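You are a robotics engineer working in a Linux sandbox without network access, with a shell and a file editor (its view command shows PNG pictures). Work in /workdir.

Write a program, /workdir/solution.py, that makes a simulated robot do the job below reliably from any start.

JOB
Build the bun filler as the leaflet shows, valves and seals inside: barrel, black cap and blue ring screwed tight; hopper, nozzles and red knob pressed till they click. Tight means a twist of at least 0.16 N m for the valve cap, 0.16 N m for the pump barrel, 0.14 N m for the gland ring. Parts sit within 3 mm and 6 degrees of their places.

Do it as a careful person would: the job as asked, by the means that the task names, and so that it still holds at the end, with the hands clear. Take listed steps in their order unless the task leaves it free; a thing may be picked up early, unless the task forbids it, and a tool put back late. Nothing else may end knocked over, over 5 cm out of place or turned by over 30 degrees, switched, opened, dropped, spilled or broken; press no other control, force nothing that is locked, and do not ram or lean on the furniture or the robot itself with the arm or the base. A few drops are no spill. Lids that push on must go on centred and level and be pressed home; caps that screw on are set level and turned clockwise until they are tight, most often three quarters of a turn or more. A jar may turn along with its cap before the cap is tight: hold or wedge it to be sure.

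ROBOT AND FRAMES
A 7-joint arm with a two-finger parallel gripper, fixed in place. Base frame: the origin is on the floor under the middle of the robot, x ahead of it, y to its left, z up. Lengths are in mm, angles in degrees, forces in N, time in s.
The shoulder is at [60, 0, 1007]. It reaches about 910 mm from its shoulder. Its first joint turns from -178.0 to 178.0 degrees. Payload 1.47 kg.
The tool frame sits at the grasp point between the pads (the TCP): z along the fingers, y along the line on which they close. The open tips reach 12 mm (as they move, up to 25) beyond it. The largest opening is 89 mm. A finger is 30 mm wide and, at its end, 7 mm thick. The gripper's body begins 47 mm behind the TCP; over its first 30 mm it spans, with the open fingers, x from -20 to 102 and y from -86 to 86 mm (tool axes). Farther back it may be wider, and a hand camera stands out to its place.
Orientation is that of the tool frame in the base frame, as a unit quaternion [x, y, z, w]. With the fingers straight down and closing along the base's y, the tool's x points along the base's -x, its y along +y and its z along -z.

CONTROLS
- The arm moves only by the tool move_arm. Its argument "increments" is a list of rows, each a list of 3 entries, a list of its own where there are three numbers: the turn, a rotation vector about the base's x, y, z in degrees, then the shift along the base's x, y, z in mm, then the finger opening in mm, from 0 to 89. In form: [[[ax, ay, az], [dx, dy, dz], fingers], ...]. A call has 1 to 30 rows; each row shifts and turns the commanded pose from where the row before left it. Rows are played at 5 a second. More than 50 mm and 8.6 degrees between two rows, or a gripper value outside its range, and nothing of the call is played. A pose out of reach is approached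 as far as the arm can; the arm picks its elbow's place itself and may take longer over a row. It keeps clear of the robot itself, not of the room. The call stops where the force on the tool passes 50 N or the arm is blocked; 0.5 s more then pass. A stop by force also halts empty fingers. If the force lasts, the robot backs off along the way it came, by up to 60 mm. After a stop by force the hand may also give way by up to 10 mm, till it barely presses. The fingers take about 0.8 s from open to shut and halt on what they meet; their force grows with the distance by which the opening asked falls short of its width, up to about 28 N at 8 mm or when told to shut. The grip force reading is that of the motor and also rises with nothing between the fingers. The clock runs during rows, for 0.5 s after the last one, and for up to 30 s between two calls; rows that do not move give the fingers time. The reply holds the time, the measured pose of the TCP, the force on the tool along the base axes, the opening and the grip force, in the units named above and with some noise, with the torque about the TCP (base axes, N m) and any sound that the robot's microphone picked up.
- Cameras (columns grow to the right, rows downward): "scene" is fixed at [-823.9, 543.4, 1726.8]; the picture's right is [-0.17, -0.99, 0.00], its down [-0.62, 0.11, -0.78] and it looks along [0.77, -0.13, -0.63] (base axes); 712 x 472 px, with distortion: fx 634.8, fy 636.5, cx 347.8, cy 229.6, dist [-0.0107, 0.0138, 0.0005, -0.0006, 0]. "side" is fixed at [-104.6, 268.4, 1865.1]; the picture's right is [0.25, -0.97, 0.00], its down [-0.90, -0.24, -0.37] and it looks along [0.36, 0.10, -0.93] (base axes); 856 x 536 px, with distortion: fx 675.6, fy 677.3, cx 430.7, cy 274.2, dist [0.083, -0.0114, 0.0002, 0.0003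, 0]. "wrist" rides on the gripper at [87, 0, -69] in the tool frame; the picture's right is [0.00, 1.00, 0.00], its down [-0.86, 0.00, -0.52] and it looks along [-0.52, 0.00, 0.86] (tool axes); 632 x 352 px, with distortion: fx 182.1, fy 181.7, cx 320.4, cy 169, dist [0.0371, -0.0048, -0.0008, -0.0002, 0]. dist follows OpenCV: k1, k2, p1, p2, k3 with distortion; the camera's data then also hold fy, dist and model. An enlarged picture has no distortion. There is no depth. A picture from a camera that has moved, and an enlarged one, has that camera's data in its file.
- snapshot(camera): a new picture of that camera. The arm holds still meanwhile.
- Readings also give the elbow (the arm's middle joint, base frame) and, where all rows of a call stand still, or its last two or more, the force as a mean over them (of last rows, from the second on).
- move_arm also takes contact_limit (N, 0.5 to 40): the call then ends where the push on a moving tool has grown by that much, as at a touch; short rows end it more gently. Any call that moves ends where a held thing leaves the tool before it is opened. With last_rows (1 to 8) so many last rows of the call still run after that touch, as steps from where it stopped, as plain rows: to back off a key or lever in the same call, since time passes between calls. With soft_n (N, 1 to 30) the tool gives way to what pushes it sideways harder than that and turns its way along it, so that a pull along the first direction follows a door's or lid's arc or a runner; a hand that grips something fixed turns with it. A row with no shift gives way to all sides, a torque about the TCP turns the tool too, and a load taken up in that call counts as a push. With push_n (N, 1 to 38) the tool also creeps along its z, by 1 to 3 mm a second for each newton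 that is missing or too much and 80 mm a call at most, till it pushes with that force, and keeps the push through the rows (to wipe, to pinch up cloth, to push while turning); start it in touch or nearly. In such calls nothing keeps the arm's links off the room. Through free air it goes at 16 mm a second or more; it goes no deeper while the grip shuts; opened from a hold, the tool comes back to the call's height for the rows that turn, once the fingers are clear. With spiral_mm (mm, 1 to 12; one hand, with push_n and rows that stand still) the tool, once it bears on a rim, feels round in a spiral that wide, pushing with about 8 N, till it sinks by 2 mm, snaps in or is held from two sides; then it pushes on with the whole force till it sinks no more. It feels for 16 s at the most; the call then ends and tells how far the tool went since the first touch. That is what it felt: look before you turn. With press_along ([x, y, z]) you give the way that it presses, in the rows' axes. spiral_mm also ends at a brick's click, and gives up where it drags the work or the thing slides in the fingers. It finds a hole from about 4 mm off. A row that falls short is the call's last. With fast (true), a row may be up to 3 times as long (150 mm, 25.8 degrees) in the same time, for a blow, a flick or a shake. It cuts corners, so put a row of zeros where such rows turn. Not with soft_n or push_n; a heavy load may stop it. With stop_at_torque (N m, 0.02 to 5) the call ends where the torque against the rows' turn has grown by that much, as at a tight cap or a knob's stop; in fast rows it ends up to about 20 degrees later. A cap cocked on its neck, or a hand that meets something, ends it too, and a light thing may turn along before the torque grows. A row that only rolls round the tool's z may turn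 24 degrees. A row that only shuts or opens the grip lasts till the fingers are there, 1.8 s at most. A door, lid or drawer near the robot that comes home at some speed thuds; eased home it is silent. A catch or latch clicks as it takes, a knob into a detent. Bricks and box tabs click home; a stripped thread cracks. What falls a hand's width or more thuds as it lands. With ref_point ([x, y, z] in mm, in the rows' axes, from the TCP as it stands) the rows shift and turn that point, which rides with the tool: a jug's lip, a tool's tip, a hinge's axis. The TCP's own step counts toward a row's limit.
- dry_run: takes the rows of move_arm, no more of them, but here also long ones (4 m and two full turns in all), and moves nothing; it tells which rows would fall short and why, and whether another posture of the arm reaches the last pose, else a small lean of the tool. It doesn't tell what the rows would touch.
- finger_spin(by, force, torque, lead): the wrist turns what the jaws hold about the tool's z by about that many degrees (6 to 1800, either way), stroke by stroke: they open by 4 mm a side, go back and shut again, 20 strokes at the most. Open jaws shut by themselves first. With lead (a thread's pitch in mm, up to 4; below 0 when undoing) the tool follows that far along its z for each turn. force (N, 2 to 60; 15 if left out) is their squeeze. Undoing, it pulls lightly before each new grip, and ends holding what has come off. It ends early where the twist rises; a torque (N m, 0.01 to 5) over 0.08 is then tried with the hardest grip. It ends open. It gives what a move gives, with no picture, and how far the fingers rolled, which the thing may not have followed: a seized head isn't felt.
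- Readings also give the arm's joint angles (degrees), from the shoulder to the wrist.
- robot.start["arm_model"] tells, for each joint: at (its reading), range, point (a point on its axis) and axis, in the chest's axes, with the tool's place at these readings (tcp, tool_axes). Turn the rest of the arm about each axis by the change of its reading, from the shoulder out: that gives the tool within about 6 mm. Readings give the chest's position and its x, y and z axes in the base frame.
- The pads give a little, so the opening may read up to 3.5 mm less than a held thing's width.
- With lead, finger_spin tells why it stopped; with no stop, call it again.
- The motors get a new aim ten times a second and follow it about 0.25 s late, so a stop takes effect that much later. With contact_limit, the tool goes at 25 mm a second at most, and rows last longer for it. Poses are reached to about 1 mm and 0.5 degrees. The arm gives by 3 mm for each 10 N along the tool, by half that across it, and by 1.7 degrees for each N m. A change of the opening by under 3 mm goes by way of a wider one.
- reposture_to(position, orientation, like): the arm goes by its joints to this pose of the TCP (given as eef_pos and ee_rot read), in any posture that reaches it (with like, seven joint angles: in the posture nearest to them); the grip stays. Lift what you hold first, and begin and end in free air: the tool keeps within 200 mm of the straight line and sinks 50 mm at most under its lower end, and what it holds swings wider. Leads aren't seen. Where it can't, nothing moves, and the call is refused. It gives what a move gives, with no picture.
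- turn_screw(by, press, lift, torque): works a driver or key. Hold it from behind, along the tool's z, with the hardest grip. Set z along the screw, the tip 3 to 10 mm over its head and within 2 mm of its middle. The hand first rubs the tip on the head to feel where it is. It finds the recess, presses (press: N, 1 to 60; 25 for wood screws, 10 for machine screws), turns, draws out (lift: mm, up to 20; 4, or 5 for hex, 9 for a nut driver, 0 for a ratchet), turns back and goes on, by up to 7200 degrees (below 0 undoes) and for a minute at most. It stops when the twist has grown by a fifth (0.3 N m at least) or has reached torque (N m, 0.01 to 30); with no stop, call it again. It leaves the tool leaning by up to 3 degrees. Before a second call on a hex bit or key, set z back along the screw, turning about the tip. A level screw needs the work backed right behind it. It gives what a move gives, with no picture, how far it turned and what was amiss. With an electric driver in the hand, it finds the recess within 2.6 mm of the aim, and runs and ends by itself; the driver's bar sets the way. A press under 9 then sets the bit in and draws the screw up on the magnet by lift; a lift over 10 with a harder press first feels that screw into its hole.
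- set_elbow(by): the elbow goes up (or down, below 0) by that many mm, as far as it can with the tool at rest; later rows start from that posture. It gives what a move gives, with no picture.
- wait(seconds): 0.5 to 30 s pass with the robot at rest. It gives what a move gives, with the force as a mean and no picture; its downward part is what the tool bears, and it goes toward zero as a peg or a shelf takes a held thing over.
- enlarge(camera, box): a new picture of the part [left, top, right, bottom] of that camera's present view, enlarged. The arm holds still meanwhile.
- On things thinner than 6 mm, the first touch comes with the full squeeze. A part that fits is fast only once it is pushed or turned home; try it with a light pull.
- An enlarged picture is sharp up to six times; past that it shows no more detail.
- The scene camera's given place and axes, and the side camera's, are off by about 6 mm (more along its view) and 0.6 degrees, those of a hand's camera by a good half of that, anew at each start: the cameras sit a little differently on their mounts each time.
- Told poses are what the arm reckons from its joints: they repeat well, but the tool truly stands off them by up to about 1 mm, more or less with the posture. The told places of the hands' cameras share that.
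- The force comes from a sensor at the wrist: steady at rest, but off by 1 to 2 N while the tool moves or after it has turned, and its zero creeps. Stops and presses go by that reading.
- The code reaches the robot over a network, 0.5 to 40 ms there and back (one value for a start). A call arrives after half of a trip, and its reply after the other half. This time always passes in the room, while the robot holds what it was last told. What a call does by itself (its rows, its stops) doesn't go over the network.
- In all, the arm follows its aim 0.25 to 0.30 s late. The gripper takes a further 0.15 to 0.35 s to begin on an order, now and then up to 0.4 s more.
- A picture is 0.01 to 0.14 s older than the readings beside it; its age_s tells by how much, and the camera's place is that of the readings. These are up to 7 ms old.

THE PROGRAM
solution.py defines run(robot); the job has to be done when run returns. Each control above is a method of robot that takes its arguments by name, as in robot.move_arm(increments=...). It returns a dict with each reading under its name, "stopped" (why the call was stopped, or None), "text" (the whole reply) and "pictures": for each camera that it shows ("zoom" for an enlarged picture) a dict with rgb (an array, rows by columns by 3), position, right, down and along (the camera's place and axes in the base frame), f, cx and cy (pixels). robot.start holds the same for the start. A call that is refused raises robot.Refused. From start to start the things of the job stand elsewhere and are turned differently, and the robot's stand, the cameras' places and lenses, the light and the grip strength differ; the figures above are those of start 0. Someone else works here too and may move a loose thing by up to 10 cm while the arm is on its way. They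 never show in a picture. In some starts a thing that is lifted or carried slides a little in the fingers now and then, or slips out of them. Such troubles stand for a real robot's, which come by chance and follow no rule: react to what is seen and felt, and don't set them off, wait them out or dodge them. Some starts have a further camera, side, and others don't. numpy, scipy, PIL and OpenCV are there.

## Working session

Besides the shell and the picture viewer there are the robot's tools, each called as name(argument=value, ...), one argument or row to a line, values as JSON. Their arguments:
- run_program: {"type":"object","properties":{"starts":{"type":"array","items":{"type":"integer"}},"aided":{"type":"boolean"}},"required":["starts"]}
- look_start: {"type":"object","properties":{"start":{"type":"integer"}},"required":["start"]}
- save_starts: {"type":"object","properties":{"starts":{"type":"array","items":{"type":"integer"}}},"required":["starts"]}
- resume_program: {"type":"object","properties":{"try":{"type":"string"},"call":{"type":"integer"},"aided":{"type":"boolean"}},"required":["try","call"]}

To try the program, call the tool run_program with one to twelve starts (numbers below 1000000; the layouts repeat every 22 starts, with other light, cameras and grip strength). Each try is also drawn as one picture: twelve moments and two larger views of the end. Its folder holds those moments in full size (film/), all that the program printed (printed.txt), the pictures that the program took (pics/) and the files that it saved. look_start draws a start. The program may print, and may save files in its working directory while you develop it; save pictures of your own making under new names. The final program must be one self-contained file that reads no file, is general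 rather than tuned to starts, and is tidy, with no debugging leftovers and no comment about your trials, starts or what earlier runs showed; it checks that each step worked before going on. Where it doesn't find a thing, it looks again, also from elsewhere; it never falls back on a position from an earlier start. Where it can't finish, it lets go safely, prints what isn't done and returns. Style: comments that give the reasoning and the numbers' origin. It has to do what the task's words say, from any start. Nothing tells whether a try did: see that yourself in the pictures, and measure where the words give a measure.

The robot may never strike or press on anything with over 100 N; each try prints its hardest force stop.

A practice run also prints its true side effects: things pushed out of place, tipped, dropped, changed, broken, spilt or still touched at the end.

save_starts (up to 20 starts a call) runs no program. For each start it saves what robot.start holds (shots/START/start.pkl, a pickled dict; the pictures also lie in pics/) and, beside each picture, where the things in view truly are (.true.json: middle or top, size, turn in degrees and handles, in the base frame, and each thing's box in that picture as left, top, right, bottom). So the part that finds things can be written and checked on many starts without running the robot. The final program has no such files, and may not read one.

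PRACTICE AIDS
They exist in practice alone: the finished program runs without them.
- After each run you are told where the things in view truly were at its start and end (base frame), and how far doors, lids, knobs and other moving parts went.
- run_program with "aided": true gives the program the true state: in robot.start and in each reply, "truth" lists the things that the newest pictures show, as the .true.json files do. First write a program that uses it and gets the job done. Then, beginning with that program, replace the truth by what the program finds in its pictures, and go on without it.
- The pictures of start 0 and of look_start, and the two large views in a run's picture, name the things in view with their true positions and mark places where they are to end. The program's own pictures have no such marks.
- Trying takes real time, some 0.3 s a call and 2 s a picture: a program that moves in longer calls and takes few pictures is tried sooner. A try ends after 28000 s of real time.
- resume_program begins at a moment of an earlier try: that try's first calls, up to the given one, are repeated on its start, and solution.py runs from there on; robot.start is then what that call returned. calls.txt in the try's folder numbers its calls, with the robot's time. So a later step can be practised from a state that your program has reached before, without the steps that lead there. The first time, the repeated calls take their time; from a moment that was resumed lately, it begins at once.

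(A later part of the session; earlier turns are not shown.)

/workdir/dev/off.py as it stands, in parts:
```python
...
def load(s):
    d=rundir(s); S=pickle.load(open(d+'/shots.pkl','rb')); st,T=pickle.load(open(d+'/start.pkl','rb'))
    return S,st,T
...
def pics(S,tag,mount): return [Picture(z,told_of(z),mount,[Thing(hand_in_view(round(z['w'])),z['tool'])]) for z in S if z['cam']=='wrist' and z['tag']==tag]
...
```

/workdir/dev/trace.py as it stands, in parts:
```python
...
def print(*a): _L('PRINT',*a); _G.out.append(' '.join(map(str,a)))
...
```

run_program(
  starts=[137,138,139,140,143,146,148,149,144,135,141,151],
)

```text
start 137: the program ran to its end; ended at 1166 s after 803 calls; force stops 0; side effects: none; picture: runs/030_start137/film.png
truly, at the start (base frame, mm): bun filler base middle [411.0, 477.0, 776.0], turned 11.0 degrees; poppet valve middle [692.0, 116.0, 758.0], turned 94.0 degrees; sealing ring middle [112.0, 604.0, 758.0], turned -43.0 degrees; poppet valve middle [340.0, 283.0, 758.0], turned -29.0 degrees; sealing ring middle [170.0, 549.0, 758.0], turned -43.0 degrees; pump piston middle [678.0, 332.0, 810.0], turned -46.0 degrees; hopper lid middle [56.0, 707.0, 763.0], turned -33.0 degrees; filling nozzle middle [612.0, 166.0, 785.0], turned -115.0 degrees; filling nozzle middle [703.0, 218.0, 785.0], turned -94.0 degrees; valve cap middle [762.0, 252.0, 763.0], turned -101.0 degrees; pump barrel middle [397.0, 237.0, 785.0], turned 92.0 degrees; gland ring middle [651.0, 391.0, 756.0], turned -63.0 degrees; plunger knob middle [516.0, 128.0, 753.0], turned -38.0 degrees; custard hopper middle [181.0, 806.0, 803.0], turned 123.0 degrees; grey fittings board middle [614.0, 283.0, 749.0], turned -46.0 degrees
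truly, at the end (base frame, mm): bun filler base middle [410.0, 478.0, 776.0], turned 11.0 degrees; poppet valve middle [491.0, 511.0, 796.0], turned 132.0 degrees; sealing ring middle [342.0, 482.0, 799.0], turned -97.0 degrees; poppet valve middle [343.0, 481.0, 796.0], turned 32.0 degrees; sealing ring middle [426.0, 498.0, 781.0], turned -109.0 degrees; pump piston middle [426.0, 498.0, 846.0], turned -21.0 degrees; hopper lid middle [342.0, 481.0, 921.0], turned -99.0 degrees; filling nozzle middle [451.0, 448.0, 808.0], turned -153.0 degrees; filling nozzle middle [505.0, 459.0, 807.0], turned -97.0 degrees; valve cap middle [491.0, 511.0, 807.0], turned -68.0 degrees; pump barrel middle [427.0, 498.0, 829.0], turned 111.0 degrees; gland ring middle [427.0, 498.0, 872.0], turned -41.0 degrees; plunger knob middle [426.0, 498.0, 913.0], turned 0.0 degrees; custard hopper middle [342.0, 481.0, 857.0], turned 100.0 degrees; grey parts board middle [198.0, 660.0, 749.0], turned -43.0 degrees; grey fittings board middle [614.0, 283.0, 749.0], turned -46.0 degrees
1 lines; The bun filler is built.

start 138: the program ran to its end; ended at 1292 s after 852 calls; force stops 0; side effects: none; picture: runs/030_start138/film.png
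truly, at the start (base frame, mm): bun filler base middle [490.0, 376.0, 776.0], turned 53.0 degrees; poppet valve middle [756.0, 307.0, 758.0], turned -129.0 degrees; sealing ring middle [155.0, 568.0, 758.0], turned -40.0 degrees; poppet valve middle [363.0, 276.0, 758.0], turned 60.0 degrees; sealing ring middle [216.0, 517.0, 758.0], turned -40.0 degrees; pump piston middle [704.0, 240.0, 810.0], turned -42.0 degrees; hopper lid middle [307.0, 671.0, 764.0], turned 159.0 degrees; filling nozzle middle [711.0, 366.0, 777.0], turned -100.0 degrees; filling nozzle middle [533.0, 186.0, 785.0], turned 5.0 degrees; valve cap middle [476.0, 119.0, 756.0], turned -38.0 degrees; pump barrel middle [661.0, 119.0, 793.0], turned -173.0 degrees; gland ring middle [861.0, 138.0, 748.0], turned 141.0 degrees; plunger knob middle [742.0, 153.0, 760.0], turned 99.0 degrees; custard hopper middle [129.0, 773.0, 780.0], turned -120.0 degrees; grey fittings board middle [643.0, 188.0, 749.0], turned -42.0 degrees
truly, at the end (base frame, mm): bun filler base middle [490.0, 376.0, 776.0], turned 53.0 degrees; poppet valve middle [528.0, 454.0, 796.0], turned -109.0 degrees; sealing ring middle [436.0, 334.0, 799.0], turned -59.0 degrees; poppet valve middle [437.0, 334.0, 796.0], turned 52.0 degrees; sealing ring middle [488.0, 402.0, 781.0], turned -124.0 degrees; pump piston middle [488.0, 402.0, 846.0], turned -16.0 degrees; hopper lid middle [436.0, 333.0, 921.0], turned 131.0 degrees; filling nozzle middle [541.0, 380.0, 807.0], turned 108.0 degrees; filling nozzle middle [573.0, 425.0, 808.0], turned -6.0 degrees; valve cap middle [529.0, 454.0, 807.0], turned 39.0 degrees; pump barrel middle [489.0, 402.0, 829.0], turned -141.0 degrees; gland ring middle [489.0, 402.0,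 872.0], turned 141.0 degrees; plunger knob middle [488.0, 402.0, 913.0], turned 129.0 degrees; custard hopper middle [437.0, 333.0, 857.0], turned 64.0 degrees; grey fittings board middle [643.0, 188.0, 749.0], turned -42.0 degrees
1 lines; The bun filler is built.

start 139: the program ran to its end; ended at 1173 s after 785 calls; force stops 0; side effects: none; picture: runs/030_start139/film.png
truly, at the start (base frame, mm): bun filler base middle [517.0, 254.0, 776.0], turned 111.0 degrees; poppet valve middle [334.0, 165.0, 758.0], turned -16.0 degrees; sealing ring middle [349.0, 574.0, 758.0], turned -81.0 degrees; poppet valve middle [344.0, 271.0, 758.0], turned -36.0 degrees; sealing ring middle [361.0, 495.0, 758.0], turned -81.0 degrees; pump piston middle [525.0, -40.0, 810.0], turned -86.0 degrees; hopper lid middle [503.0, 534.0, 764.0], turned 10.0 degrees; filling nozzle middle [372.0, -2.0, 785.0], turned 118.0 degrees; filling nozzle middle [545.0, -146.0, 785.0], turned -155.0 degrees; valve cap middle [473.0, -66.0, 763.0], turned -145.0 degrees; pump barrel middle [347.0, 80.0, 793.0], turned -119.0 degrees; gland ring middle [634.0, -20.0, 748.0], turned -133.0 degrees; plunger knob middle [707.0, 9.0, 753.0], turned 142.0 degrees; custard hopper middle [587.0, 710.0, 795.0], turned 9.0 degrees; grey fittings board middle [444.0, -36.0, 749.0], turned -86.0 degrees
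truly, at the end (base frame, mm): bun filler base middle [516.0, 254.0, 776.0], turned 111.0 degrees; poppet valve middle [470.0, 329.0, 796.0], turned -29.0 degrees; sealing ring middle [524.0, 187.0, 799.0], turned -146.0 degrees; poppet valve middle [524.0, 187.0, 796.0], turned -57.0 degrees; sealing ring middle [492.0, 267.0, 781.0], turned -111.0 degrees; pump piston middle [493.0, 267.0, 846.0], turned -49.0 degrees; hopper lid middle [523.0, 187.0, 921.0], turned -18.0 degrees; filling nozzle middle [518.0, 351.0, 808.0], turned 167.0 degrees; filling nozzle middle [539.0, 300.0, 808.0], turned -107.0 degrees; valve cap middle [469.0, 329.0, 807.0], turned -103.0 degrees; pump barrel middle [493.0, 267.0, 829.0], turned -103.0 degrees; gland ring middle [493.0, 267.0, 872.0], turned -98.0 degrees; plunger knob middle [493.0, 267.0, 913.0], turned -117.0 degrees; custard hopper middle [524.0, 187.0, 857.0], turned -105.0 degrees; bun filler leaflet middle [738.0, 292.0, 873.0], turned -92.0 degrees; grey fittings board middle [444.0, -36.0, 749.0], turned -86.0 degrees
1 lines; The bun filler is built.

start 140: the program ran to its end; ended at 1210 s after 828 calls; force stops 0; side effects: none; picture: runs/030_start140/film.png
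truly, at the start (base frame, mm): bun filler base middle [394.0, 309.0, 776.0], turned -139.0 degrees; poppet valve middle [355.0, -194.0, 758.0], turned -175.0 degrees; sealing ring middle [305.0, 636.0, 758.0], turned -87.0 degrees; poppet valve middle [526.0, 14.0, 766.0], turned 132.0 degrees; sealing ring middle [308.0, 556.0, 758.0], turned -87.0 degrees; pump piston middle [487.0, -5.0, 810.0], turned -90.0 degrees; hopper lid middle [472.0, 562.0, 764.0], turned -62.0 degrees; filling nozzle middle [564.0, 170.0, 777.0], turned 73.0 degrees; filling nozzle middle [447.0, 30.0, 785.0], turned -115.0 degrees; valve cap middle [416.0, -89.0, 763.0], turned 5.0 degrees; pump barrel middle [248.0, 101.0, 785.0], turned 93.0 degrees; gland ring middle [452.0, 139.0, 754.0], turned 15.0 degrees; plunger knob middle [648.0, 6.0, 753.0], turned 25.0 degrees; custard hopper middle [459.0, 726.0, 803.0], turned -113.0 degrees; bun filler leaflet middle [731.0, 306.0, 873.0], turned -78.0 degrees; grey fittings board middle [407.0, 5.0, 749.0], turned -90.0 degrees
truly, at the end (base frame, mm): bun filler base middle [394.0, 308.0, 776.0], turned -139.0 degrees; poppet valve middle [455.0, 339.0, 796.0], turned -104.0 degrees; sealing ring middle [455.0, 339.0, 799.0], turned -121.0 degrees; poppet valve middle [341.0, 239.0, 796.0], turned 149.0 degrees; sealing ring middle [389.0, 283.0, 781.0], turned -123.0 degrees; pump piston middle [390.0, 282.0, 846.0], turned -47.0 degrees; hopper lid middle [455.0, 338.0, 921.0], turned -76.0 degrees; filling nozzle middle [345.0, 314.0, 808.0], turned 153.0 degrees; filling nozzle middle [302.0, 278.0, 807.0], turned -72.0 degrees; valve cap middle [340.0, 239.0, 807.0], turned 66.0 degrees; pump barrel middle [390.0, 283.0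, 829.0], turned 116.0 degrees; gland ring middle [390.0, 283.0, 872.0], turned -34.0 degrees; plunger knob middle [390.0, 282.0, 913.0], turned 59.0 degrees; custard hopper middle [455.0, 339.0, 857.0], turned 177.0 degrees; grey parts board middle [406.0, 615.0, 749.0], turned -87.0 degrees
3 lines; The bun filler is built.

start 143: the program ran to its end; ended at 1238 s after 827 calls; force stops 0; side effects: none; picture: runs/030_start143/film.png
truly, at the start (base frame, mm): bun filler base middle [440.0, 356.0, 776.0], turned -52.0 degrees; poppet valve middle [233.0, 310.0, 758.0], turned 141.0 degrees; sealing ring middle [134.0, 473.0, 758.0], turned -38.0 degrees; poppet valve middle [545.0, 219.0, 766.0], turned 139.0 degrees; sealing ring middle [197.0, 423.0, 758.0], turned -38.0 degrees; pump piston middle [701.0, 199.0, 810.0], turned -45.0 degrees; hopper lid middle [265.0, 491.0, 764.0], turned -38.0 degrees; filling nozzle middle [610.0, 202.0, 785.0], turned -126.0 degrees; filling nozzle middle [345.0, 217.0, 777.0], turned 136.0 degrees; valve cap middle [755.0, 95.0, 763.0], turned 132.0 degrees; pump barrel middle [781.0, 327.0, 760.0], turned -56.0 degrees; gland ring middle [751.0, -41.0, 748.0], turned -102.0 degrees; plunger knob middle [541.0, 9.0, 753.0], turned 177.0 degrees; custard hopper middle [163.0, 632.0, 803.0], turned 69.0 degrees; grey parts board middle [216.0, 536.0, 749.0], turned -38.0 degrees
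truly, at the end (base frame, mm): bun filler base middle [440.0, 356.0, 776.0], turned -52.0 degrees; poppet valve middle [413.0, 419.0, 796.0], turned 127.0 degrees; sealing ring middle [413.0, 418.0, 799.0], turned -114.0 degrees; poppet valve middle [507.0, 299.0, 796.0], turned 148.0 degrees; sealing ring middle [465.0, 351.0, 781.0], turned -50.0 degrees; pump piston middle [466.0, 350.0, 846.0], turned -21.0 degrees; hopper lid middle [413.0, 419.0, 921.0], turned -54.0 degrees; filling nozzle middle [432.0, 307.0, 807.0], turned 104.0 degrees; filling nozzle middle [466.0, 263.0, 808.0], turned 151.0 degrees; valve cap middle [506.0, 298.0, 807.0], turned 162.0 degrees; pump barrel middle [466.0, 350.0, 829.0], turned 3.0 degrees; gland ring middle [466.0, 350.0, 872.0], turned -53.0 degrees; plunger knob middle [466.0, 350.0, 913.0], turned -163.0 degrees; custard hopper middle [413.0, 418.0, 857.0], turned 49.0 degrees; grey fittings board middle [638.0, 150.0, 749.0], turned -45.0 degrees; bun filler leaflet middle [611.0, 549.0, 873.0], turned -48.0 degrees
1 lines; The bun filler is built.

start 146: the program ran to its end; ended at 2264 s after 1222 calls; force stops 0; side effects: none; picture: runs/030_start146/film.png
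truly, at the start (base frame, mm): bun filler base middle [407.0, 562.0, 776.0], turned 121.0 degrees; poppet valve middle [457.0, 189.0, 758.0], turned -165.0 degrees; sealing ring middle [69.0, 648.0, 758.0], turned -45.0 degrees; poppet valve middle [669.0, 110.0, 758.0], turned -138.0 degrees; sealing ring middle [125.0, 592.0, 758.0], turned -45.0 degrees; pump piston middle [631.0, 341.0, 810.0], turned -45.0 degrees; hopper lid middle [200.0, 651.0, 764.0], turned -45.0 degrees; filling nozzle middle [673.0, 253.0, 785.0], turned 103.0 degrees; filling nozzle middle [409.0, 288.0, 785.0], turned -117.0 degrees; valve cap middle [550.0, 394.0, 763.0], turned 137.0 degrees; pump barrel middle [282.0, 442.0, 785.0], turned -164.0 degrees; gland ring middle [603.0, 455.0, 754.0], turned -50.0 degrees; plunger knob middle [516.0, 268.0, 760.0], turned -164.0 degrees; custard hopper middle [111.0, 752.0, 803.0], turned 130.0 degrees; grey parts board middle [157.0, 701.0, 749.0], turned -45.0 degrees
truly, at the end (base frame, mm): bun filler base middle [407.0, 562.0, 776.0], turned 121.0 degrees; poppet valve middle [348.0, 628.0, 796.0], turned -125.0 degrees; sealing ring middle [426.0, 497.0, 799.0], turned 154.0 degrees; poppet valve middle [427.0, 497.0, 796.0], turned -94.0 degrees; sealing ring middle [382.0, 571.0, 781.0], turned -106.0 degrees; pump piston middle [382.0, 571.0, 846.0], turned -16.0 degrees; hopper lid middle [426.0, 497.0, 921.0], turned -69.0 degrees; filling nozzle middle [521.0, 380.0, 785.0], turned 140.0 degrees; filling nozzle middle [409.0, 288.0, 785.0], turned -117.0 degrees; valve cap middle [348.0, 627.0, 807.0], turned 166.0 degrees; pump barrel middle [382.0, 571.0, 829.0], turned -165.0 degrees; gland ring middle [382.0,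 571.0, 872.0], turned -53.0 degrees; plunger knob middle [382.0, 571.0, 913.0], turned -133.0 degrees; custard hopper middle [426.0, 497.0, 857.0], turned 37.0 degrees; grey fittings board middle [567.0, 291.0, 749.0], turned -45.0 degrees
16 lines; Not done: first nozzle, second nozzle.

start 148: the program ran to its end; ended at 539 s after 323 calls; force stops 0; side effects: none; picture: runs/030_start148/film.png
truly, at the start (base frame, mm): bun filler base middle [336.0, 456.0, 776.0], turned -158.0 degrees; poppet valve middle [525.0, 548.0, 758.0], turned -84.0 degrees; sealing ring middle [20.0, 636.0, 758.0], turned -42.0 degrees; poppet valve middle [610.0, 280.0, 766.0], turned -139.0 degrees; sealing ring middle [79.0, 582.0, 758.0], turned -42.0 degrees; pump piston middle [631.0, 341.0, 810.0], turned -45.0 degrees; hopper lid middle [243.0, 709.0, 764.0], turned -48.0 degrees; filling nozzle middle [485.0, 122.0, 777.0], turned 109.0 degrees; filling nozzle middle [750.0, 450.0, 777.0], turned 16.0 degrees; valve cap middle [629.0, 63.0, 755.0], turned 137.0 degrees; pump barrel middle [676.0, 122.0, 785.0], turned 89.0 degrees; gland ring middle [491.0, 382.0, 756.0], turned 127.0 degrees; plunger knob middle [701.0, 257.0, 760.0], turned -68.0 degrees; custard hopper middle [36.0, 791.0, 803.0], turned -48.0 degrees
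truly, at the end (base frame, mm): bun filler base middle [336.0, 456.0, 776.0], turned -158.0 degrees; poppet valve middle [403.0, 464.0, 796.0], turned -79.0 degrees; sealing ring middle [403.0, 465.0, 802.0], turned -111.0 degrees; poppet valve middle [262.0, 409.0, 796.0], turned -113.0 degrees; sealing ring middle [79.0, 582.0, 758.0], turned -42.0 degrees; pump piston middle [631.0, 341.0, 810.0], turned -45.0 degrees; hopper lid middle [243.0, 709.0, 764.0], turned -48.0 degrees; filling nozzle middle [485.0, 122.0, 777.0], turned 109.0 degrees; filling nozzle middle [750.0, 450.0, 777.0], turned 16.0 degrees; valve cap middle [262.0, 408.0, 807.0], turned -174.0 degrees; pump barrel middle [676.0, 122.0, 785.0], turned 89.0 degrees; gland ring middle [520.0, 380.0, 756.0], turned 126.0 degrees; plunger knob middle [701.0, 257.0, 760.0], turned -68.0 degrees; custard hopper middle [36.0, 791.0, 803.0], turned -48.0 degrees; grey fittings board middle [567.0, 291.0, 749.0], turned -45.0 degrees; bun filler leaflet middle [615.0, 671.0, 873.0], turned -38.0 degrees
3 lines; Not done: hopper seal, barrel seal, barrel, piston, blue ring, red knob, hopper, lid, first nozzle, second nozzle.

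start 149: the program ran to its end; ended at 1181 s after 809 calls; force stops 0; side effects: none; picture: runs/030_start149/film.png
truly, at the start (base frame, mm): bun filler base middle [340.0, 509.0, 776.0], turned -45.0 degrees; poppet valve middle [472.0, 186.0, 766.0], turned 37.0 degrees; sealing ring middle [2.0, 621.0, 758.0], turned -52.0 degrees; poppet valve middle [463.0, 415.0, 758.0], turned 125.0 degrees; sealing ring middle [52.0, 558.0, 758.0], turned -52.0 degrees; pump piston middle [595.0, 305.0, 810.0], turned -45.0 degrees; hopper lid middle [177.0, 395.0, 756.0], turned -102.0 degrees; filling nozzle middle [648.0, 112.0, 777.0], turned -101.0 degrees; filling nozzle middle [539.0, 348.0, 785.0], turned 167.0 degrees; valve cap middle [434.0, 563.0, 755.0], turned 67.0 degrees; pump barrel middle [313.0, 323.0, 785.0], turned 8.0 degrees; gland ring middle [590.0, 83.0, 748.0], turned -173.0 degrees; plunger knob middle [468.0, 96.0, 753.0], turned 131.0 degrees; custard hopper middle [75.0, 783.0, 803.0], turned 157.0 degrees; grey fittings board middle [532.0, 256.0, 749.0], turned -45.0 degrees; bun filler leaflet middle [535.0, 669.0, 873.0], turned -43.0 degrees
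truly, at the end (base frame, mm): bun filler base middle [340.0, 509.0, 776.0], turned -45.0 degrees; poppet valve middle [414.0, 462.0, 796.0], turned 65.0 degrees; sealing ring middle [304.0, 568.0, 799.0], turned -69.0 degrees; poppet valve middle [305.0, 568.0, 796.0], turned 146.0 degrees; sealing ring middle [366.0, 507.0, 781.0], turned -70.0 degrees; pump piston middle [366.0, 508.0, 846.0], turned -16.0 degrees; hopper lid middle [305.0, 567.0, 921.0], turned -109.0 degrees; filling nozzle middle [378.0, 420.0, 807.0], turned -49.0 degrees; filling nozzle middle [338.0, 458.0, 807.0], turned 34.0 degrees; valve cap middle [413.0, 461.0, 807.0], turned 25.0 degrees; pump barrel middle [366.0, 507.0, 829.0], turned 14.0 degrees; gland ring middle [366.0, 507.0, 872.0], turned -102.0 degrees; plunger knob middle [366.0, 507.0, 913.0], turned 146.0 degrees; custard hopper middle [305.0, 568.0, 857.0], turned 128.0 degrees; grey fittings board middle [532.0, 256.0, 749.0], turned -45.0 degrees; bun filler leaflet middle [535.0, 669.0, 873.0], turned -43.0 degrees
3 lines; The bun filler is built.

start 144: the program ran to its end; ended at 1302 s after 855 calls; force stops 0; side effects: none; picture: runs/030_start144/film.png
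truly, at the start (base frame, mm): bun filler base middle [381.0, 385.0, 776.0], turned 140.0 degrees; poppet valve middle [694.0, 117.0, 766.0], turned -80.0 degrees; sealing ring middle [71.0, 560.0, 758.0], turned -41.0 degrees; poppet valve middle [340.0, 260.0, 758.0], turned -114.0 degrees; sealing ring middle [131.0, 507.0, 758.0], turned -41.0 degrees; pump piston middle [666.0, 235.0, 810.0], turned -45.0 degrees; hopper lid middle [216.0, 623.0, 764.0], turned -23.0 degrees; filling nozzle middle [716.0, 150.0, 785.0], turned 125.0 degrees; filling nozzle middle [600.0, 303.0, 785.0], turned 55.0 degrees; valve cap middle [625.0, 120.0, 763.0], turned 1.0 degrees; pump barrel middle [581.0, 440.0, 760.0], turned 4.0 degrees; gland ring middle [681.0, -21.0, 748.0], turned 129.0 degrees; plunger knob middle [515.0, 70.0, 757.0], turned 102.0 degrees; custard hopper middle [58.0, 774.0, 780.0], turned 119.0 degrees; grey fittings board middle [602.0, 185.0, 749.0], turned -45.0 degrees
truly, at the end (base frame, mm): bun filler base middle [380.0, 385.0, 776.0], turned 140.0 degrees; poppet valve middle [304.0, 428.0, 796.0], turned -41.0 degrees; sealing ring middle [419.0, 330.0, 799.0], turned -121.0 degrees; poppet valve middle [419.0, 329.0, 796.0], turned -113.0 degrees; sealing ring middle [354.0, 385.0, 781.0], turned -115.0 degrees; pump piston middle [354.0, 385.0, 846.0], turned -13.0 degrees; hopper lid middle [418.0, 329.0, 921.0], turned -58.0 degrees; filling nozzle middle [336.0, 470.0, 807.0], turned -169.0 degrees; filling nozzle middle [378.0, 434.0, 808.0], turned 109.0 degrees; valve cap middle [304.0, 428.0, 807.0], turned 57.0 degrees; pump barrel middle [354.0, 385.0, 829.0], turned -143.0 degrees; gland ring middle [354.0, 385.0, 872.0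], turned -172.0 degrees; plunger knob middle [354.0, 385.0, 913.0], turned -68.0 degrees; custard hopper middle [419.0, 329.0, 857.0], turned -127.0 degrees; grey parts board middle [156.0, 618.0, 749.0], turned -41.0 degrees
1 lines; The bun filler is built.

start 135: the program ran to its end; ended at 1166 s after 807 calls; force stops 0; side effects: none; picture: runs/030_start135/film.png
truly, at the start (base frame, mm): bun filler base middle [433.0, 569.0, 776.0], turned -63.0 degrees; poppet valve middle [641.0, 101.0, 758.0], turned 127.0 degrees; sealing ring middle [107.0, 676.0, 758.0], turned -44.0 degrees; poppet valve middle [374.0, 433.0, 758.0], turned -16.0 degrees; sealing ring middle [164.0, 620.0, 758.0], turned -44.0 degrees; pump piston middle [666.0, 376.0, 810.0], turned -45.0 degrees; hopper lid middle [239.0, 680.0, 764.0], turned -44.0 degrees; filling nozzle middle [627.0, 416.0, 785.0], turned 154.0 degrees; filling nozzle middle [343.0, 407.0, 777.0], turned -7.0 degrees; valve cap middle [685.0, 453.0, 759.0], turned -101.0 degrees; pump barrel middle [569.0, 292.0, 793.0], turned 150.0 degrees; gland ring middle [500.0, 194.0, 748.0], turned 32.0 degrees; plunger knob middle [733.0, 198.0, 753.0], turned -72.0 degrees; custard hopper middle [246.0, 489.0, 795.0], turned 48.0 degrees; grey fittings board middle [603.0, 327.0, 749.0], turned -45.0 degrees
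truly, at the end (base frame, mm): bun filler base middle [433.0, 569.0, 776.0], turned -63.0 degrees; poppet valve middle [487.0, 501.0, 796.0], turned 167.0 degrees; sealing ring middle [418.0, 635.0, 799.0], turned -73.0 degrees; poppet valve middle [418.0, 635.0, 796.0], turned -11.0 degrees; sealing ring middle [457.0, 559.0, 781.0], turned -112.0 degrees; pump piston middle [457.0, 558.0, 846.0], turned -22.0 degrees; hopper lid middle [417.0, 634.0, 921.0], turned -59.0 degrees; filling nozzle middle [442.0, 472.0, 808.0], turned 170.0 degrees; filling nozzle middle [415.0, 521.0, 808.0], turned 153.0 degrees; valve cap middle [487.0, 500.0, 807.0], turned -101.0 degrees; pump barrel middle [457.0, 559.0, 829.0], turned 175.0 degrees; gland ring middle [457.0, 559.0, 872.0], turned 47.0 degrees; plunger knob middle [457.0, 558.0, 913.0], turned -34.0 degrees; custard hopper middle [418.0, 635.0, 857.0], turned 79.0 degrees; grey fittings board middle [603.0, 327.0, 749.0], turned -45.0 degrees
1 lines; The bun filler is built.

start 141: the program ran to its end; ended at 1176 s after 793 calls; force stops 0; side effects: none; picture: runs/030_start141/film.png
truly, at the start (base frame, mm): bun filler base middle [405.0, 397.0, 776.0], turned -45.0 degrees; poppet valve middle [613.0, -26.0, 758.0], turned -147.0 degrees; sealing ring middle [70.0, 542.0, 758.0], turned -39.0 degrees; poppet valve middle [455.0, 477.0, 758.0], turned -179.0 degrees; sealing ring middle [132.0, 491.0, 758.0], turned -39.0 degrees; pump piston middle [666.0, 235.0, 810.0], turned -45.0 degrees; hopper lid middle [194.0, 405.0, 761.0], turned 139.0 degrees; filling nozzle middle [679.0, 185.0, 785.0], turned -124.0 degrees; filling nozzle middle [506.0, 41.0, 777.0],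 turned 100.0 degrees; valve cap middle [559.0, 381.0, 755.0], turned -11.0 degrees; pump barrel middle [557.0, 254.0, 793.0], turned 26.0 degrees; gland ring middle [449.0, 129.0, 753.0], turned 65.0 degrees; plunger knob middle [747.0, 13.0, 753.0], turned -157.0 degrees; custard hopper middle [158.0, 640.0, 803.0], turned 137.0 degrees; grey parts board middle [153.0, 603.0, 749.0], turned -39.0 degrees; grey fittings board middle [602.0, 185.0, 749.0], turned -45.0 degrees
truly, at the end (base frame, mm): bun filler base middle [404.0, 397.0, 776.0], turned -45.0 degrees; poppet valve middle [478.0, 349.0, 796.0], turned -105.0 degrees; sealing ring middle [431.0, 396.0, 781.0], turned -149.0 degrees; poppet valve middle [370.0, 456.0, 796.0], turned -177.0 degrees; sealing ring middle [371.0, 456.0, 799.0], turned -95.0 degrees; pump piston middle [431.0, 395.0, 846.0], turned -19.0 degrees; hopper lid middle [371.0, 456.0, 921.0], turned 130.0 degrees; filling nozzle middle [403.0, 347.0, 808.0], turned 65.0 degrees; filling nozzle middle [442.0, 308.0, 808.0], turned 164.0 degrees; valve cap middle [477.0, 348.0, 807.0], turned 22.0 degrees; pump barrel middle [431.0, 395.0, 829.0], turned 45.0 degrees; gland ring middle [431.0, 395.0, 872.0], turned 64.0 degrees; plunger knob middle [431.0, 395.0, 913.0], turned -111.0 degrees; custard hopper middle [370.0, 456.0, 857.0], turned 121.0 degrees; grey fittings board middle [602.0, 185.0, 749.0], turned -45.0 degrees; bun filler leaflet middle [618.0, 535.0, 873.0], turned -45.0 degrees
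1 lines; The bun filler is built.

start 151: the program ran to its end; ended at 522 s after 317 calls; force stops 0; side effects: none; picture: runs/030_start151/film.png
truly, at the start (base frame, mm): bun filler base middle [469.0, 395.0, 776.0], turned -48.0 degrees; poppet valve middle [629.0, 368.0, 758.0], turned 131.0 degrees; sealing ring middle [168.0, 511.0, 758.0], turned -45.0 degrees; poppet valve middle [516.0, 177.0, 766.0], turned 101.0 degrees; sealing ring middle [224.0, 455.0, 758.0], turned -45.0 degrees; pump piston middle [724.0, 206.0, 810.0], turned -43.0 degrees; hopper lid middle [299.0, 514.0, 764.0], turned -45.0 degrees; filling nozzle middle [553.0, 1.0, 777.0], turned 35.0 degrees; filling nozzle middle [630.0, 177.0, 785.0], turned -111.0 degrees; valve cap middle [710.0, -71.0, 755.0], turned 21.0 degrees; pump barrel middle [769.0, 149.0, 793.0], turned 153.0 degrees; gland ring middle [758.0, 64.0, 755.0], turned -160.0 degrees; plunger knob middle [383.0, 242.0, 753.0], turned -81.0 degrees; custard hopper middle [207.0, 691.0, 803.0], turned 164.0 degrees; grey parts board middle [256.0, 564.0, 749.0], turned -45.0 degrees
truly, at the end (base frame, mm): bun filler base middle [469.0, 394.0, 776.0], turned -48.0 degrees; poppet valve middle [437.0, 454.0, 796.0], turned 178.0 degrees; sealing ring middle [436.0, 454.0, 804.0], turned -89.0 degrees; poppet valve middle [539.0, 342.0, 796.0], turned 115.0 degrees; sealing ring middle [224.0, 455.0, 758.0], turned -45.0 degrees; pump piston middle [724.0, 206.0, 810.0], turned -43.0 degrees; hopper lid middle [280.0, 539.0, 764.0], turned -42.0 degrees; filling nozzle middle [553.0, 1.0, 777.0], turned 35.0 degrees; filling nozzle middle [630.0, 177.0, 785.0], turned -111.0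 degrees; valve cap middle [539.0, 342.0, 807.0], turned 66.0 degrees; pump barrel middle [769.0, 149.0, 793.0], turned 153.0 degrees; gland ring middle [758.0, 64.0, 755.0], turned -160.0 degrees; plunger knob middle [383.0, 242.0, 753.0], turned -81.0 degrees; custard hopper middle [207.0, 691.0, 803.0], turned 164.0 degrees; grey parts board middle [256.0, 564.0, 749.0], turned -45.0 degrees; bun filler leaflet middle [632.0, 591.0, 873.0], turned -54.0 degrees
3 lines; Not done: hopper seal, barrel seal, barrel, piston, blue ring, red knob, hopper, lid, first nozzle, second nozzle.
```

```bash
cd /workdir; ./S 030 8 | cut -c1-700; for s in 148 151; do echo == $s; n=$(grep "STEP 3" runs/030_start$s/log.txt | awk '{print $1}'); ./L 030_start$s $((n+14)) 9999 | cut -c1-190 | tail -48; done
```

```text
## 030_start135 done 13 807 calls 1165.8s END real 1852 cpu 160 rss 339
   190 aside p30
## 030_start137 done 13 803 calls 1166.3s END real 1854 cpu 148 rss 362
   183 aside p6 | 605 slid [-12,-17.7,2.8] | 608 slid [-11.8,-19.2,2.7]
## 030_start138 done 13 852 calls 1291.7s END real 2061 cpu 169 rss 355
   184 aside p-30 | 481 aside p30 | 622 aside p50 | 636 slid [14.9,-0.9,11.7] | 662 slid [-1.6,-1.5,9.0] | 665 slid [-1.5,-1.5,9.0]
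## 030_start139 done 13 785 calls 1173.3s END real 1965 cpu 154 rss 334
   554 aside p50
## 030_start140 done 13 828 calls 1210.4s END real 2047 cpu 199 rss 373
   314 aside p-6 | 356 At the barrel: the arm stopped on its way (stopped in row 7: the held thing left the tool; the commanded pose  | 367 The barrel isn't where it was; looking for it.
## 030_start141 done 13 793 calls 1176.0s END real 1912 cpu 175 rss 433
   451 aside p-6
## 030_start143 done 13 827 calls 1238.1s END real 2022 cpu 206 rss 424
   320 aside p125 | 348 aside p50
## 030_start144 done 13 855 calls 1302.2s END real 2091 cpu 193 rss 381
   318 aside p90 | 350 aside p60 | 618 aside p95
## 030_start146 done 11 1222 calls 2263.9s END real 3377 cpu 755 rss 347
   324 slid [-0.1,0.2,5.5] | 327 slid [-0.2,0.3,5.8] | 446 aside p20 | 700 !! heard: thud stopped in row 12: the held thing left the tool; the co | 700 At the first nozzle: the arm stopped on its way (stopped in row 12: the held thing left the tool; the commande | 711 The nozzle isn't where it was; looking for it. | 725 aside p110 | 753 aside p-40
## 030_start148 done 3 323 calls 538.8s END real 1009 cpu 144 rss 359
   274 aside None | 282 aside p0 | 312 aside None | 312 The hand can't get at the seal. | 320 aside None | 320 The hand can't get at the seal. | 323 Not done: hopper seal,barrel seal,barrel,piston,blue ring,red knob,hopper,lid,first nozzle,second nozzle.
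## 030_start149 done 13 809 calls 1181.3s END real 2070 cpu 203 rss 394
   247 !! heard: thud stopped in row 11: the held thing left the tool; the co | 247 At the hopper seal: the arm stopped on its way (stopped in row 11: the held thing left the tool; the commanded | 258 The seal isn't where it was; looking for it. | 612 slid [-26.5,-17.3,7.2] | 615 slid [-24.9,-24.5,1.8]
## 030_start151 done 3 317 calls 522.2s END real 1060 cpu 154 rss 398
   270 aside None | 278 aside p0 | 306 aside None | 306 The hand can't get at the seal. | 314 aside None | 314 The hand can't get at the seal. | 317 Not done: hopper seal,barrel seal,barrel,piston,blue ring,red knob,hopper,lid,first nozzle,second nozzle.
== 148
276 m 5 [393.5,438.1,929.3] F [-0.3,-0.1,-0.1] w 50.3 0.2
280 m 7 [535.6,279.8,929.2] F [-0.2,0.0,0.1] w 50.3 0.1
282   fit#41 inspect blue ring pics [73,75] score 0.70 moved [-0.6,-0.5,0.1] foot [490.5,382.1,747.3] tilt 0.8 
282  > aside p0 w44 tilt 0 g[0.0,0.0,26.0] c0.0 take [42.0,576.0,773.0,-2.0,0.0,1.0] o60 c0.3 put [40.0,597.0,774.0,0.0,0.0,0.0] o60 c0.2
284 m 5 [490.9,383.9,910.6] F [-0.2,-0.1,-0.1] w 59.7 0.0
285 m 21 cont=6 [491.2,381.0,818.2] F [-0.1,-0.3,-0.1] w 59.7 0.1
286   fit#42 take blue ring pics [77] score 0.76 moved [-0.4,-0.3,0.3] foot [490.1,381.8,747.5] tilt 0.8 
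287 m 12 cont=6 [489.6,382.3,773.9] F [0.0,0.1,0.0] w 59.7 0.0
288 m 1 [491.0,382.2,774.0] F [-0.2,0.3,0.3] w 59.7 0.0
289 m 1 [489.7,382.3,772.9] F [0.3,0.2,0.2] w 59.7 0.1
290 m 1 [490.8,382.5,774.1] F [0.2,0.2,0.0] w 59.7 0.0
291 m 2 [490.8,382.5,774.0] F [0.2,0.1,0.3] w 44.0 23.3
292 m 6 cont=10 [490.3,382.0,799.7] F [-0.1,-0.1,-0.5] w 44.0 23.3
294 m 5 [520.5,379.8,925.9] F [-0.2,-0.2,-0.4] w 44.0 22.9
295 m 26 cont=6 [520.4,380.1,809.5] F [0.0,0.2,-0.1] w 44.0 22.6
296   fit#43 check_hold blue ring pics [78] score 0.67 moved [0.1,0.2,0.0] foot [520.0,380.1,782.5] tilt 0.2 
296  > check_hold in hand [-0.5,-0.1,0.5] axis [0.3,-0.1,-0.0]
297 m 9 cont=6 [520.2,380.0,778.5] F [0.1,0.2,-0.1] w 44.0 23.1
298 m 1 [520.1,379.9,777.3] F [0.2,0.0,-0.3] w 44.0 23.1
299 m 1 [520.1,379.7,776.2] F [0.0,0.0,-0.3] w 44.0 23.2
300 m 1 [520.2,379.8,774.9] F [0.1,-0.1,-0.2] w 44.0 23.0
301 m 1 [521.4,380.1,774.1] F [-0.3,0.2,0.7] w 44.0 22.4
302 m 1 [520.5,380.1,774.3] F [0.8,-0.2,1.9] w 44.0 22.8
302  > lower short 2.9 off [0.1,-0.0]
303 m 2 [520.0,380.8,773.3] F [0.1,0.0,0.0] w 60.0 0.1
304 m 7 [520.4,380.3,818.5] F [0.2,0.0,0.0] w 60.0 0.2
306 m 5 [466.5,374.0,974.5] F [0.2,0.1,-0.1] w 60.0 0.1
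310 m 7 [296.1,498.8,974.1] F [0.0,0.0,0.1] w 60.0 0.0
312   fit#44 inspect base pics [79,80,81,82] score 0.66 moved [0.1,-0.2,0.0] foot [335.7,455.9,739.3] tilt 0.0 
312   fit#45 inspect seal pics [79,81] score 0.78 moved [0.0,-0.1,-0.1] foot [402.7,465.4,797.5] tilt 8.7 
312  > to_seat None cpu 4.9
312  > aside None cpu 6.7
312  > aside None cpu 9.8
312  > shove None
312 PRINT The hand can't get at the seal.
314 m 3 [297.8,499.6,974.9] F [0.2,0.0,0.0] w 60.0 0.0
318 m 7 [466.3,373.1,974.4] F [0.3,-0.1,0.0] w 60.0 0.1
320   fit#46 inspect base pics [83,84,85,86] score 0.65 moved [-0.0,0.1,0.0] foot [335.7,456.0,739.3] tilt 0.0 
320   fit#47 inspect seal pics [83,85] score 0.75 moved [0.0,0.1,0.2] foot [402.7,465.5,797.7] tilt 8.6 
320  > to_seat None cpu 4.9
320  > aside None cpu 7.1
320  > aside None cpu 9.8
320  > shove None
320 PRINT The hand can't get at the seal.
322 m 5 [427.7,338.5,1070.1] F [0.2,-0.2,0.0] w 60.0 0.1
323 m 2 [427.8,338.2,1069.7] F [0.3,-0.3,0.1] w 88.7 0.1
323 PRINT Not done: hopper seal,barrel seal,barrel,piston,blue ring,red knob,hopper,lid,first nozzle,second nozzle.
323 END real 1009 cpu 144 rss 359
== 151
270  > to_seat None cpu 4.8
270  > aside None cpu 6.6
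272 m 5 [416.6,501.0,938.5] F [0.0,0.0,-0.3] w 51.1 0.0
276 m 7 [224.5,593.0,939.2] F [-0.2,-0.2,-0.5] w 51.1 0.0
278   fit#43 inspect lid pics [73,75] score 0.79 moved [0.2,0.5,0.8] foot [336.0,579.7,749.1] tilt 0.4 
278  > aside p0 w26 tilt 0 g[0.0,0.0,41.9] c0.0 take [65.0,642.0,791.0,-0.0,0.0,0.0] o42 c0.0 put [68.0,583.0,790.0,0.0,0.0,0.0] o42 c0.0
280 m 5 [336.9,580.1,910.2] F [-0.3,-0.1,-0.2] w 42.3 0.1
281 m 18 cont=6 [337.0,579.9,835.7] F [-0.2,-0.1,0.2] w 42.3 0.0
282   fit#44 take lid pics [77] score 0.85 moved [0.1,0.4,0.3] foot [336.1,580.1,749.3] tilt 0.4 
283 m 12 cont=6 [335.8,580.2,791.6] F [-0.2,-0.1,0.1] w 42.0 0.1
284 m 1 [335.8,580.2,791.8] F [-0.2,0.0,0.0] w 42.3 0.0
285 m 1 [335.8,580.2,790.6] F [-0.2,0.1,0.1] w 42.3 0.1
286 m 1 [336.7,580.0,790.7] F [0.0,-0.2,0.1] w 42.3 0.1
287 m 2 [336.7,580.0,790.8] F [0.3,0.1,0.3] w 25.9 27.9
288 m 6 cont=10 [336.7,580.4,816.2] F [0.0,-0.2,-0.9] w 25.9 27.6
290 m 6 [279.8,539.4,941.9] F [0.1,0.1,-1.2] w 25.9 27.9
291 m 26 cont=6 [279.6,539.8,825.0] F [-0.2,0.1,-0.9] w 25.9 28.0
292   fit#45 check_hold lid pics [78] score 0.81 moved [0.1,0.1,0.1] foot [280.0,539.5,783.8] tilt 0.9 
292  > check_hold in hand [-0.2,0.1,-0.5] axis [1.0,-0.1,0.0]
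293 m 9 cont=6 [279.9,539.2,793.7] F [-0.1,0.0,-0.7] w 25.9 28.3
294 m 1 [279.9,540.4,792.6] F [0.1,-0.2,-0.9] w 25.9 28.0
295 m 1 [279.8,540.2,792.1] F [-0.5,-0.2,-0.3] w 25.9 28.0
296 m 1 [279.6,539.6,791.7] F [-0.4,0.7,1.4] w 25.9 28.3
296  > lower short 5.3 off [-0.2,0.1]
297 m 2 [279.7,539.6,790.7] F [-0.1,-0.2,0.1] w 42.0 0.1
298 m 7 [279.5,538.4,835.6] F [0.0,0.1,0.0] w 42.0 0.0
300 m 6 [332.8,494.1,977.9] F [0.0,-0.3,0.0] w 42.0 0.1
304 m 7 [494.5,359.7,977.2] F [-0.1,-0.5,-0.3] w 42.0 0.0
306   fit#46 inspect base pics [79,80,81,82] score 0.68 moved [-0.2,0.0,0.0] foot [468.8,394.6,740.5] tilt 0.0 
306   fit#47 inspect seal pics [79,81] score 0.79 moved [-0.2,0.1,0.2] foot [435.6,453.7,800.8] tilt 16.8 
306  > to_seat None cpu 4.6
306  > aside None cpu 6.3
306  > aside None cpu 9.4
306  > shove None
306 PRINT The hand can't get at the seal.
308 m 3 [494.4,359.8,977.3] F [0.2,-0.3,0.3] w 42.0 0.1
312 m 7 [332.5,494.1,978.1] F [0.1,-0.6,0.2] w 42.0 0.0
314   fit#48 inspect base pics [83,84,85,86] score 0.68 moved [0.1,0.1,0.0] foot [468.9,394.7,740.5] tilt 0.0 
314   fit#49 inspect seal pics [83,85] score 0.80 moved [0.1,0.1,-0.1] foot [435.7,453.7,800.6] tilt 16.8 
314  > to_seat None cpu 5.0
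314  > aside None cpu 6.8
314  > aside None cpu 9.8
314  > shove None
314 PRINT The hand can't get at the seal.
316 m 5 [301.5,437.1,1070.0] F [0.1,-0.4,-0.6] w 42.0 0.1
317 m 2 [301.5,437.3,1069.9] F [0.2,-0.3,-0.1] w 88.5 0.0
317 PRINT Not done: hopper seal,barrel seal,barrel,piston,blue ring,red knob,hopper,lid,first nozzle,second nozzle.
317 END real 1060 cpu 154 rss 398
```

```bash
cd /workdir && ./L 030_start148 246 274 | cut -c1-175 | grep -v "^.* > to_seat"; echo; ./L 030_start151 246 270 | cut -c1-175 | tail -22; echo; grep -h "inspect seal" runs/0{2[0-4],30}_start*/log.txt | grep "foot \[[^]]*\(79[4-9]\|80[0-9]\|77[6-9]\|78[0-9]\)\.[0-9]\]" | sed 's/.*foot \[[^,]*,[^,]*, *\([0-9.]*\)\] tilt \([0-9.]*\).*/\1:\2/' | tr '\n' ' '
```

```text
247 m 7 [19.8,636.4,909.9] F [-0.3,0.5,-0.2] w 51.2 0.2
248 m 20 cont=6 [19.1,636.7,822.7] F [0.2,0.0,0.1] w 51.2 0.0
249   fit#34 take seal pics [65] score 0.80 moved [0.2,-0.2,-0.1] foot [19.4,636.0,754.6] tilt 0.3 
250 m 12 cont=6 [19.3,635.6,778.4] F [-0.1,0.2,-0.1] w 51.2 0.1
251 m 2 [19.3,635.6,778.5] F [0.0,0.1,0.0] w 33.7 5.5
252 m 6 cont=10 [20.1,635.7,803.8] F [-0.1,0.0,-0.4] w 33.7 5.7
254 m 14 [402.6,464.2,923.6] F [-0.3,-0.7,-0.5] w 33.7 5.7
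255   fit#35 check_hold seal pics [66] score 0.73 moved [-0.4,-0.3,0.1] foot [402.2,464.3,899.6] tilt 0.9 
255  > check_hold in hand [-0.4,-0.1,0.2] axis [0.7,0.3,-0.0]
256   fit#36 hover base pics [67] score 0.64 moved [-0.1,-0.0,0.0] foot [335.6,455.8,739.3] tilt 0.0 
257 m 17 cont=6 [402.7,464.5,851.0] F [0.1,0.0,0.1] w 33.7 5.1
258   fit#37 check_hold seal pics [68] score 0.69 moved [-0.1,-0.1,-0.2] foot [402.4,464.5,826.8] tilt 0.3 
258  > check_hold in hand [-0.5,-0.2,0.5] axis [0.6,0.5,-0.0]
258   fit#38 line_up base pics [68] score 0.52 moved [-0.3,0.1,0.0] foot [335.3,455.9,739.3] tilt 0.0 
259 m 4 cont=6 [402.9,464.5,845.7] F [-0.2,0.1,0.0] w 33.7 6.2
260 m 1 [403.0,464.3,843.7] F [-0.1,-0.1,-0.1] w 33.7 5.6
261 m 1 [403.0,464.5,841.5] F [-0.1,0.2,-0.1] w 33.7 5.5
262 m 1 [403.0,464.3,840.5] F [-0.3,0.2,0.1] w 33.7 5.2
263 m 1 [403.0,464.7,838.2] F [-0.2,0.0,-0.2] w 33.7 6.0
264 m 1 [402.9,464.7,836.8] F [-0.2,0.1,0.4] w 33.7 5.8
264  > lower short 0.2 off [-0.2,0.1]
265 m 2 [402.9,464.7,836.8] F [0.0,0.1,-0.1] w 50.3 0.0
266 m 7 [402.9,464.6,881.5] F [-0.2,0.1,0.2] w 50.3 0.0
268 m 5 [296.4,498.1,972.0] F [-0.1,0.0,0.0] w 50.3 0.1
272 m 7 [467.5,372.6,972.5] F [-0.3,0.1,0.2] w 50.3 0.0
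274   fit#39 inspect base pics [69,70,71,72] score 0.65 moved [0.3,0.1,0.0] foot [335.6,456.1,739.3] tilt 0.0 
274   fit#40 inspect seal pics [69,71] score 0.78 moved [-0.1,0.8,2.3] foot [402.7,465.5,797.6] tilt 9.0 
274  > aside None cpu 6.8

252 m 17 cont=6 [435.3,453.5,850.6] F [0.1,0.2,0.3] w 34.6 7.4
253   fit#38 check_hold seal pics [68] score 0.74 moved [-0.0,-0.0,-0.1] foot [436.1,453.8,826.9] tilt 0.5 
253  > check_hold in hand [0.9,0.0,0.0] axis [-0.5,-0.5,-0.0]
253   fit#39 line_up base pics [68] score 0.47 moved [0.1,-0.3,0.0] foot [468.3,393.8,740.5] tilt 0.0 
254 m 3 cont=6 [436.8,452.9,847.7] F [0.0,-0.1,-0.4] w 34.6 8.0
255 m 1 [435.4,452.7,845.2] F [-0.3,-0.2,-0.2] w 34.6 8.3
256 m 1 [436.8,453.6,843.6] F [-0.1,-0.1,-0.5] w 34.6 8.3
257 m 1 [435.8,453.6,841.2] F [0.0,-0.1,-0.1] w 34.6 7.5
258 m 1 [435.8,453.3,838.9] F [-0.1,0.2,-0.2] w 34.6 8.1
259 m 1 [436.6,453.2,837.9] F [-0.1,-0.1,-0.1] w 34.6 7.3
260 m 1 [435.7,453.0,837.0] F [0.3,-0.3,0.0] w 34.6 7.9
260  > lower short -0.3 off [-0.2,-0.3]
261 m 2 [435.7,453.0,837.1] F [0.1,-0.3,-0.2] w 51.1 0.0
262 m 7 [436.2,452.6,881.9] F [-0.1,-0.1,-0.4] w 51.1 0.1
264 m 5 [495.0,358.9,973.8] F [-0.4,-0.3,-0.1] w 51.1 0.2
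268 m 7 [331.9,494.2,972.8] F [0.1,-0.1,0.0] w 51.1 0.1
270   fit#40 inspect base pics [69,70,71,72] score 0.68 moved [0.7,0.9,0.0] foot [469.0,394.6,740.5] tilt 0.0 
270   fit#41 inspect seal pics [69,71] score 0.80 moved [0.2,0.3,4.0] foot [435.8,453.6,800.6] tilt 16.3 
270   fit#42 check_neighbours lid pics [70,72] score 0.04 moved [0.5,0.3,0.0] foot [299.5,513.8,749.2] tilt 0.2 
270  > find_parts ('lid',[([336.0,579.0,765.0],1,0.86)])
270  > to_seat None cpu 4.8
270  > aside None cpu 6.6

795.4:0.5 777.7:0.7 795.7:1.0 780.3:6.9 796.3:0.9 779.1:0.2 795.5:0.4 777.5:0.3 795.2:0.7 777.4:0.1 797.6:0.6 779.8:0.5 795.9:0.6 778.1:0.2 796.2:0.9 778.2:0.4 794.8:0.3 777.2:0.1 796.9:0.6 779.1:0.2 794.1:0.2 776.2:0.3 795.6:0.7 778.1:0.1 795.6:1.0 777.7:0.6 795.0:0.3 777.0:1.0 795.4:0.6 777.7:0.1 794.6:0.7 777.0:0.2 795.2:0.9 777.5:0.4 796.0:0.9 777.8:0.5 796.3:1.0 779.3:0.1 795.8:0.5 777.6:0.4 795.6:0.1 777.4:0.3 795.5:0.1 777.4:0.2 795.4:1.3 777.6:0.3 796.3:0.7 779.8:0.9 795.4:0.2 777.4:0.3 796.8:0.7 779.3:0.2 796.7:0.7 778.3:0.4 795.8:1.1 778.0:0.4 794.9:0.9 777.1:0.2 795.6:0.6 778.3:0.4 795.1:0.8 777.0:0.3 794.8:1.1 776.4:1.0 795.9:0.5 778.1:0.1 795.0:0.4 777.7:1.2 795.1:0.1 777.5:0.1 795.9:0.3 778.5:0.4 797.6:9.0 797.5:8.7 797.7:8.6 797.3:0.9 779.2:0.8 800.6:16.3 800.8:16.8 800.6:16.8 
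```

```bash
cd /workdir && python - <<'E'
import pickle,cv2,numpy as np
ims=[]
for r in ('030_start148','030_start151'):
    P=pickle.load(open(f'runs/{r}/pics.pkl','rb'))
    for k in (83,85):
        p=P[k]
        im=p['rgb'] if isinstance(p,dict) and 'rgb' in p else None
        if im is None: print(type(p), p.keys() if isinstance(p,dict) else len(p)); break
E
sed -n 1,30p dev/fits.py
```

```text
"""python dev/fits.py RUN fit# fit# .. | pN (picture N plain) -> /tmp/m.jpg"""
exec(open('/workdir/dev/off.py').read())
d=glob.glob('/workdir/runs/'+sys.argv[1]+'*')[0]; ST,F=pickle.load(open(d+'/states.pkl','rb')); mount=list(ST.values())[0]['mount']
P=[]; f=open(d+'/pics.pkl','rb')
while True:
    try: P.append(pickle.load(f))
    except Exception: break
def pic(i):
    z=dict(P[i]); z['rgb']=cv2.imdecode(z['png'],1); s=[Thing(hand_in_view(round(z['w'])),z['told']@inverse(CAMERA))]
    p=Picture(z,z['told'],mount,s); p.load=z['load'] and Thing(KINDS[z['load'][0]],z['load'][1]); p.raw=z['rgb']; p.truth=z['truth']; return p
if __name__=='__main__':
    ims=[]
    for a in sys.argv[2:]:
        if a[0]=='p': ims.append(pic(int(a[1:])).raw.copy()); cv2.putText(ims[-1],a,(5,20),0,.7,(255,255,0),2); continue
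        c,k,f0,f1,ids,sc,oth=F[int(a)]
        for i in ids[:2]:
            p=pic(i)
            if p.load and c!='check_hold': p.screens.append(p.load)
            p.rgb=p.raw; im=draw(p,[Thing(KINDS[k],f1)],1,[Thing(KINDS[n],x) for n,x in oth if not(n==k and norm((x-f0)[:3,3])<45)]); cv2.putText(im,f'#{a} p{i} {c} {sc:.2f}',(5,20),0,.7,(255,255,0),2); ims.append(im)
    W=640; ims=[cv2.resize(i,(W,int(W*352/632)),interpolation=cv2.INTER_AREA) for i in ims]
    n=1 if len(ims)==1 else 2
    while len(ims)%n: ims.append(0*ims[0])
    cv2.imwrite('/tmp/m.jpg',np.vstack([np.hstack(ims[i:i+n]) for i in range(0,len(ims),n)])[...,::-1],[1,92])Traceback (most recent call last):
  File "<stdin>", line 6, in <module>
KeyError: 83
```

```bash
cd /workdir && python dev/fits.py 030_start148 p83 p85 && cp /tmp/m.jpg /tmp/m1.jpg && python dev/fits.py 030_start151 p83 p85 && python -c "
import cv2,numpy as np
cv2.imwrite('/tmp/m.jpg',np.vstack([cv2.imread('/tmp/m1.jpg'),cv2.imread('/tmp/m.jpg')]))"; grep -l "780.3\] tilt 6.9" runs/02*/log.txt
```

```text
runs/020_start68/log.txt
```

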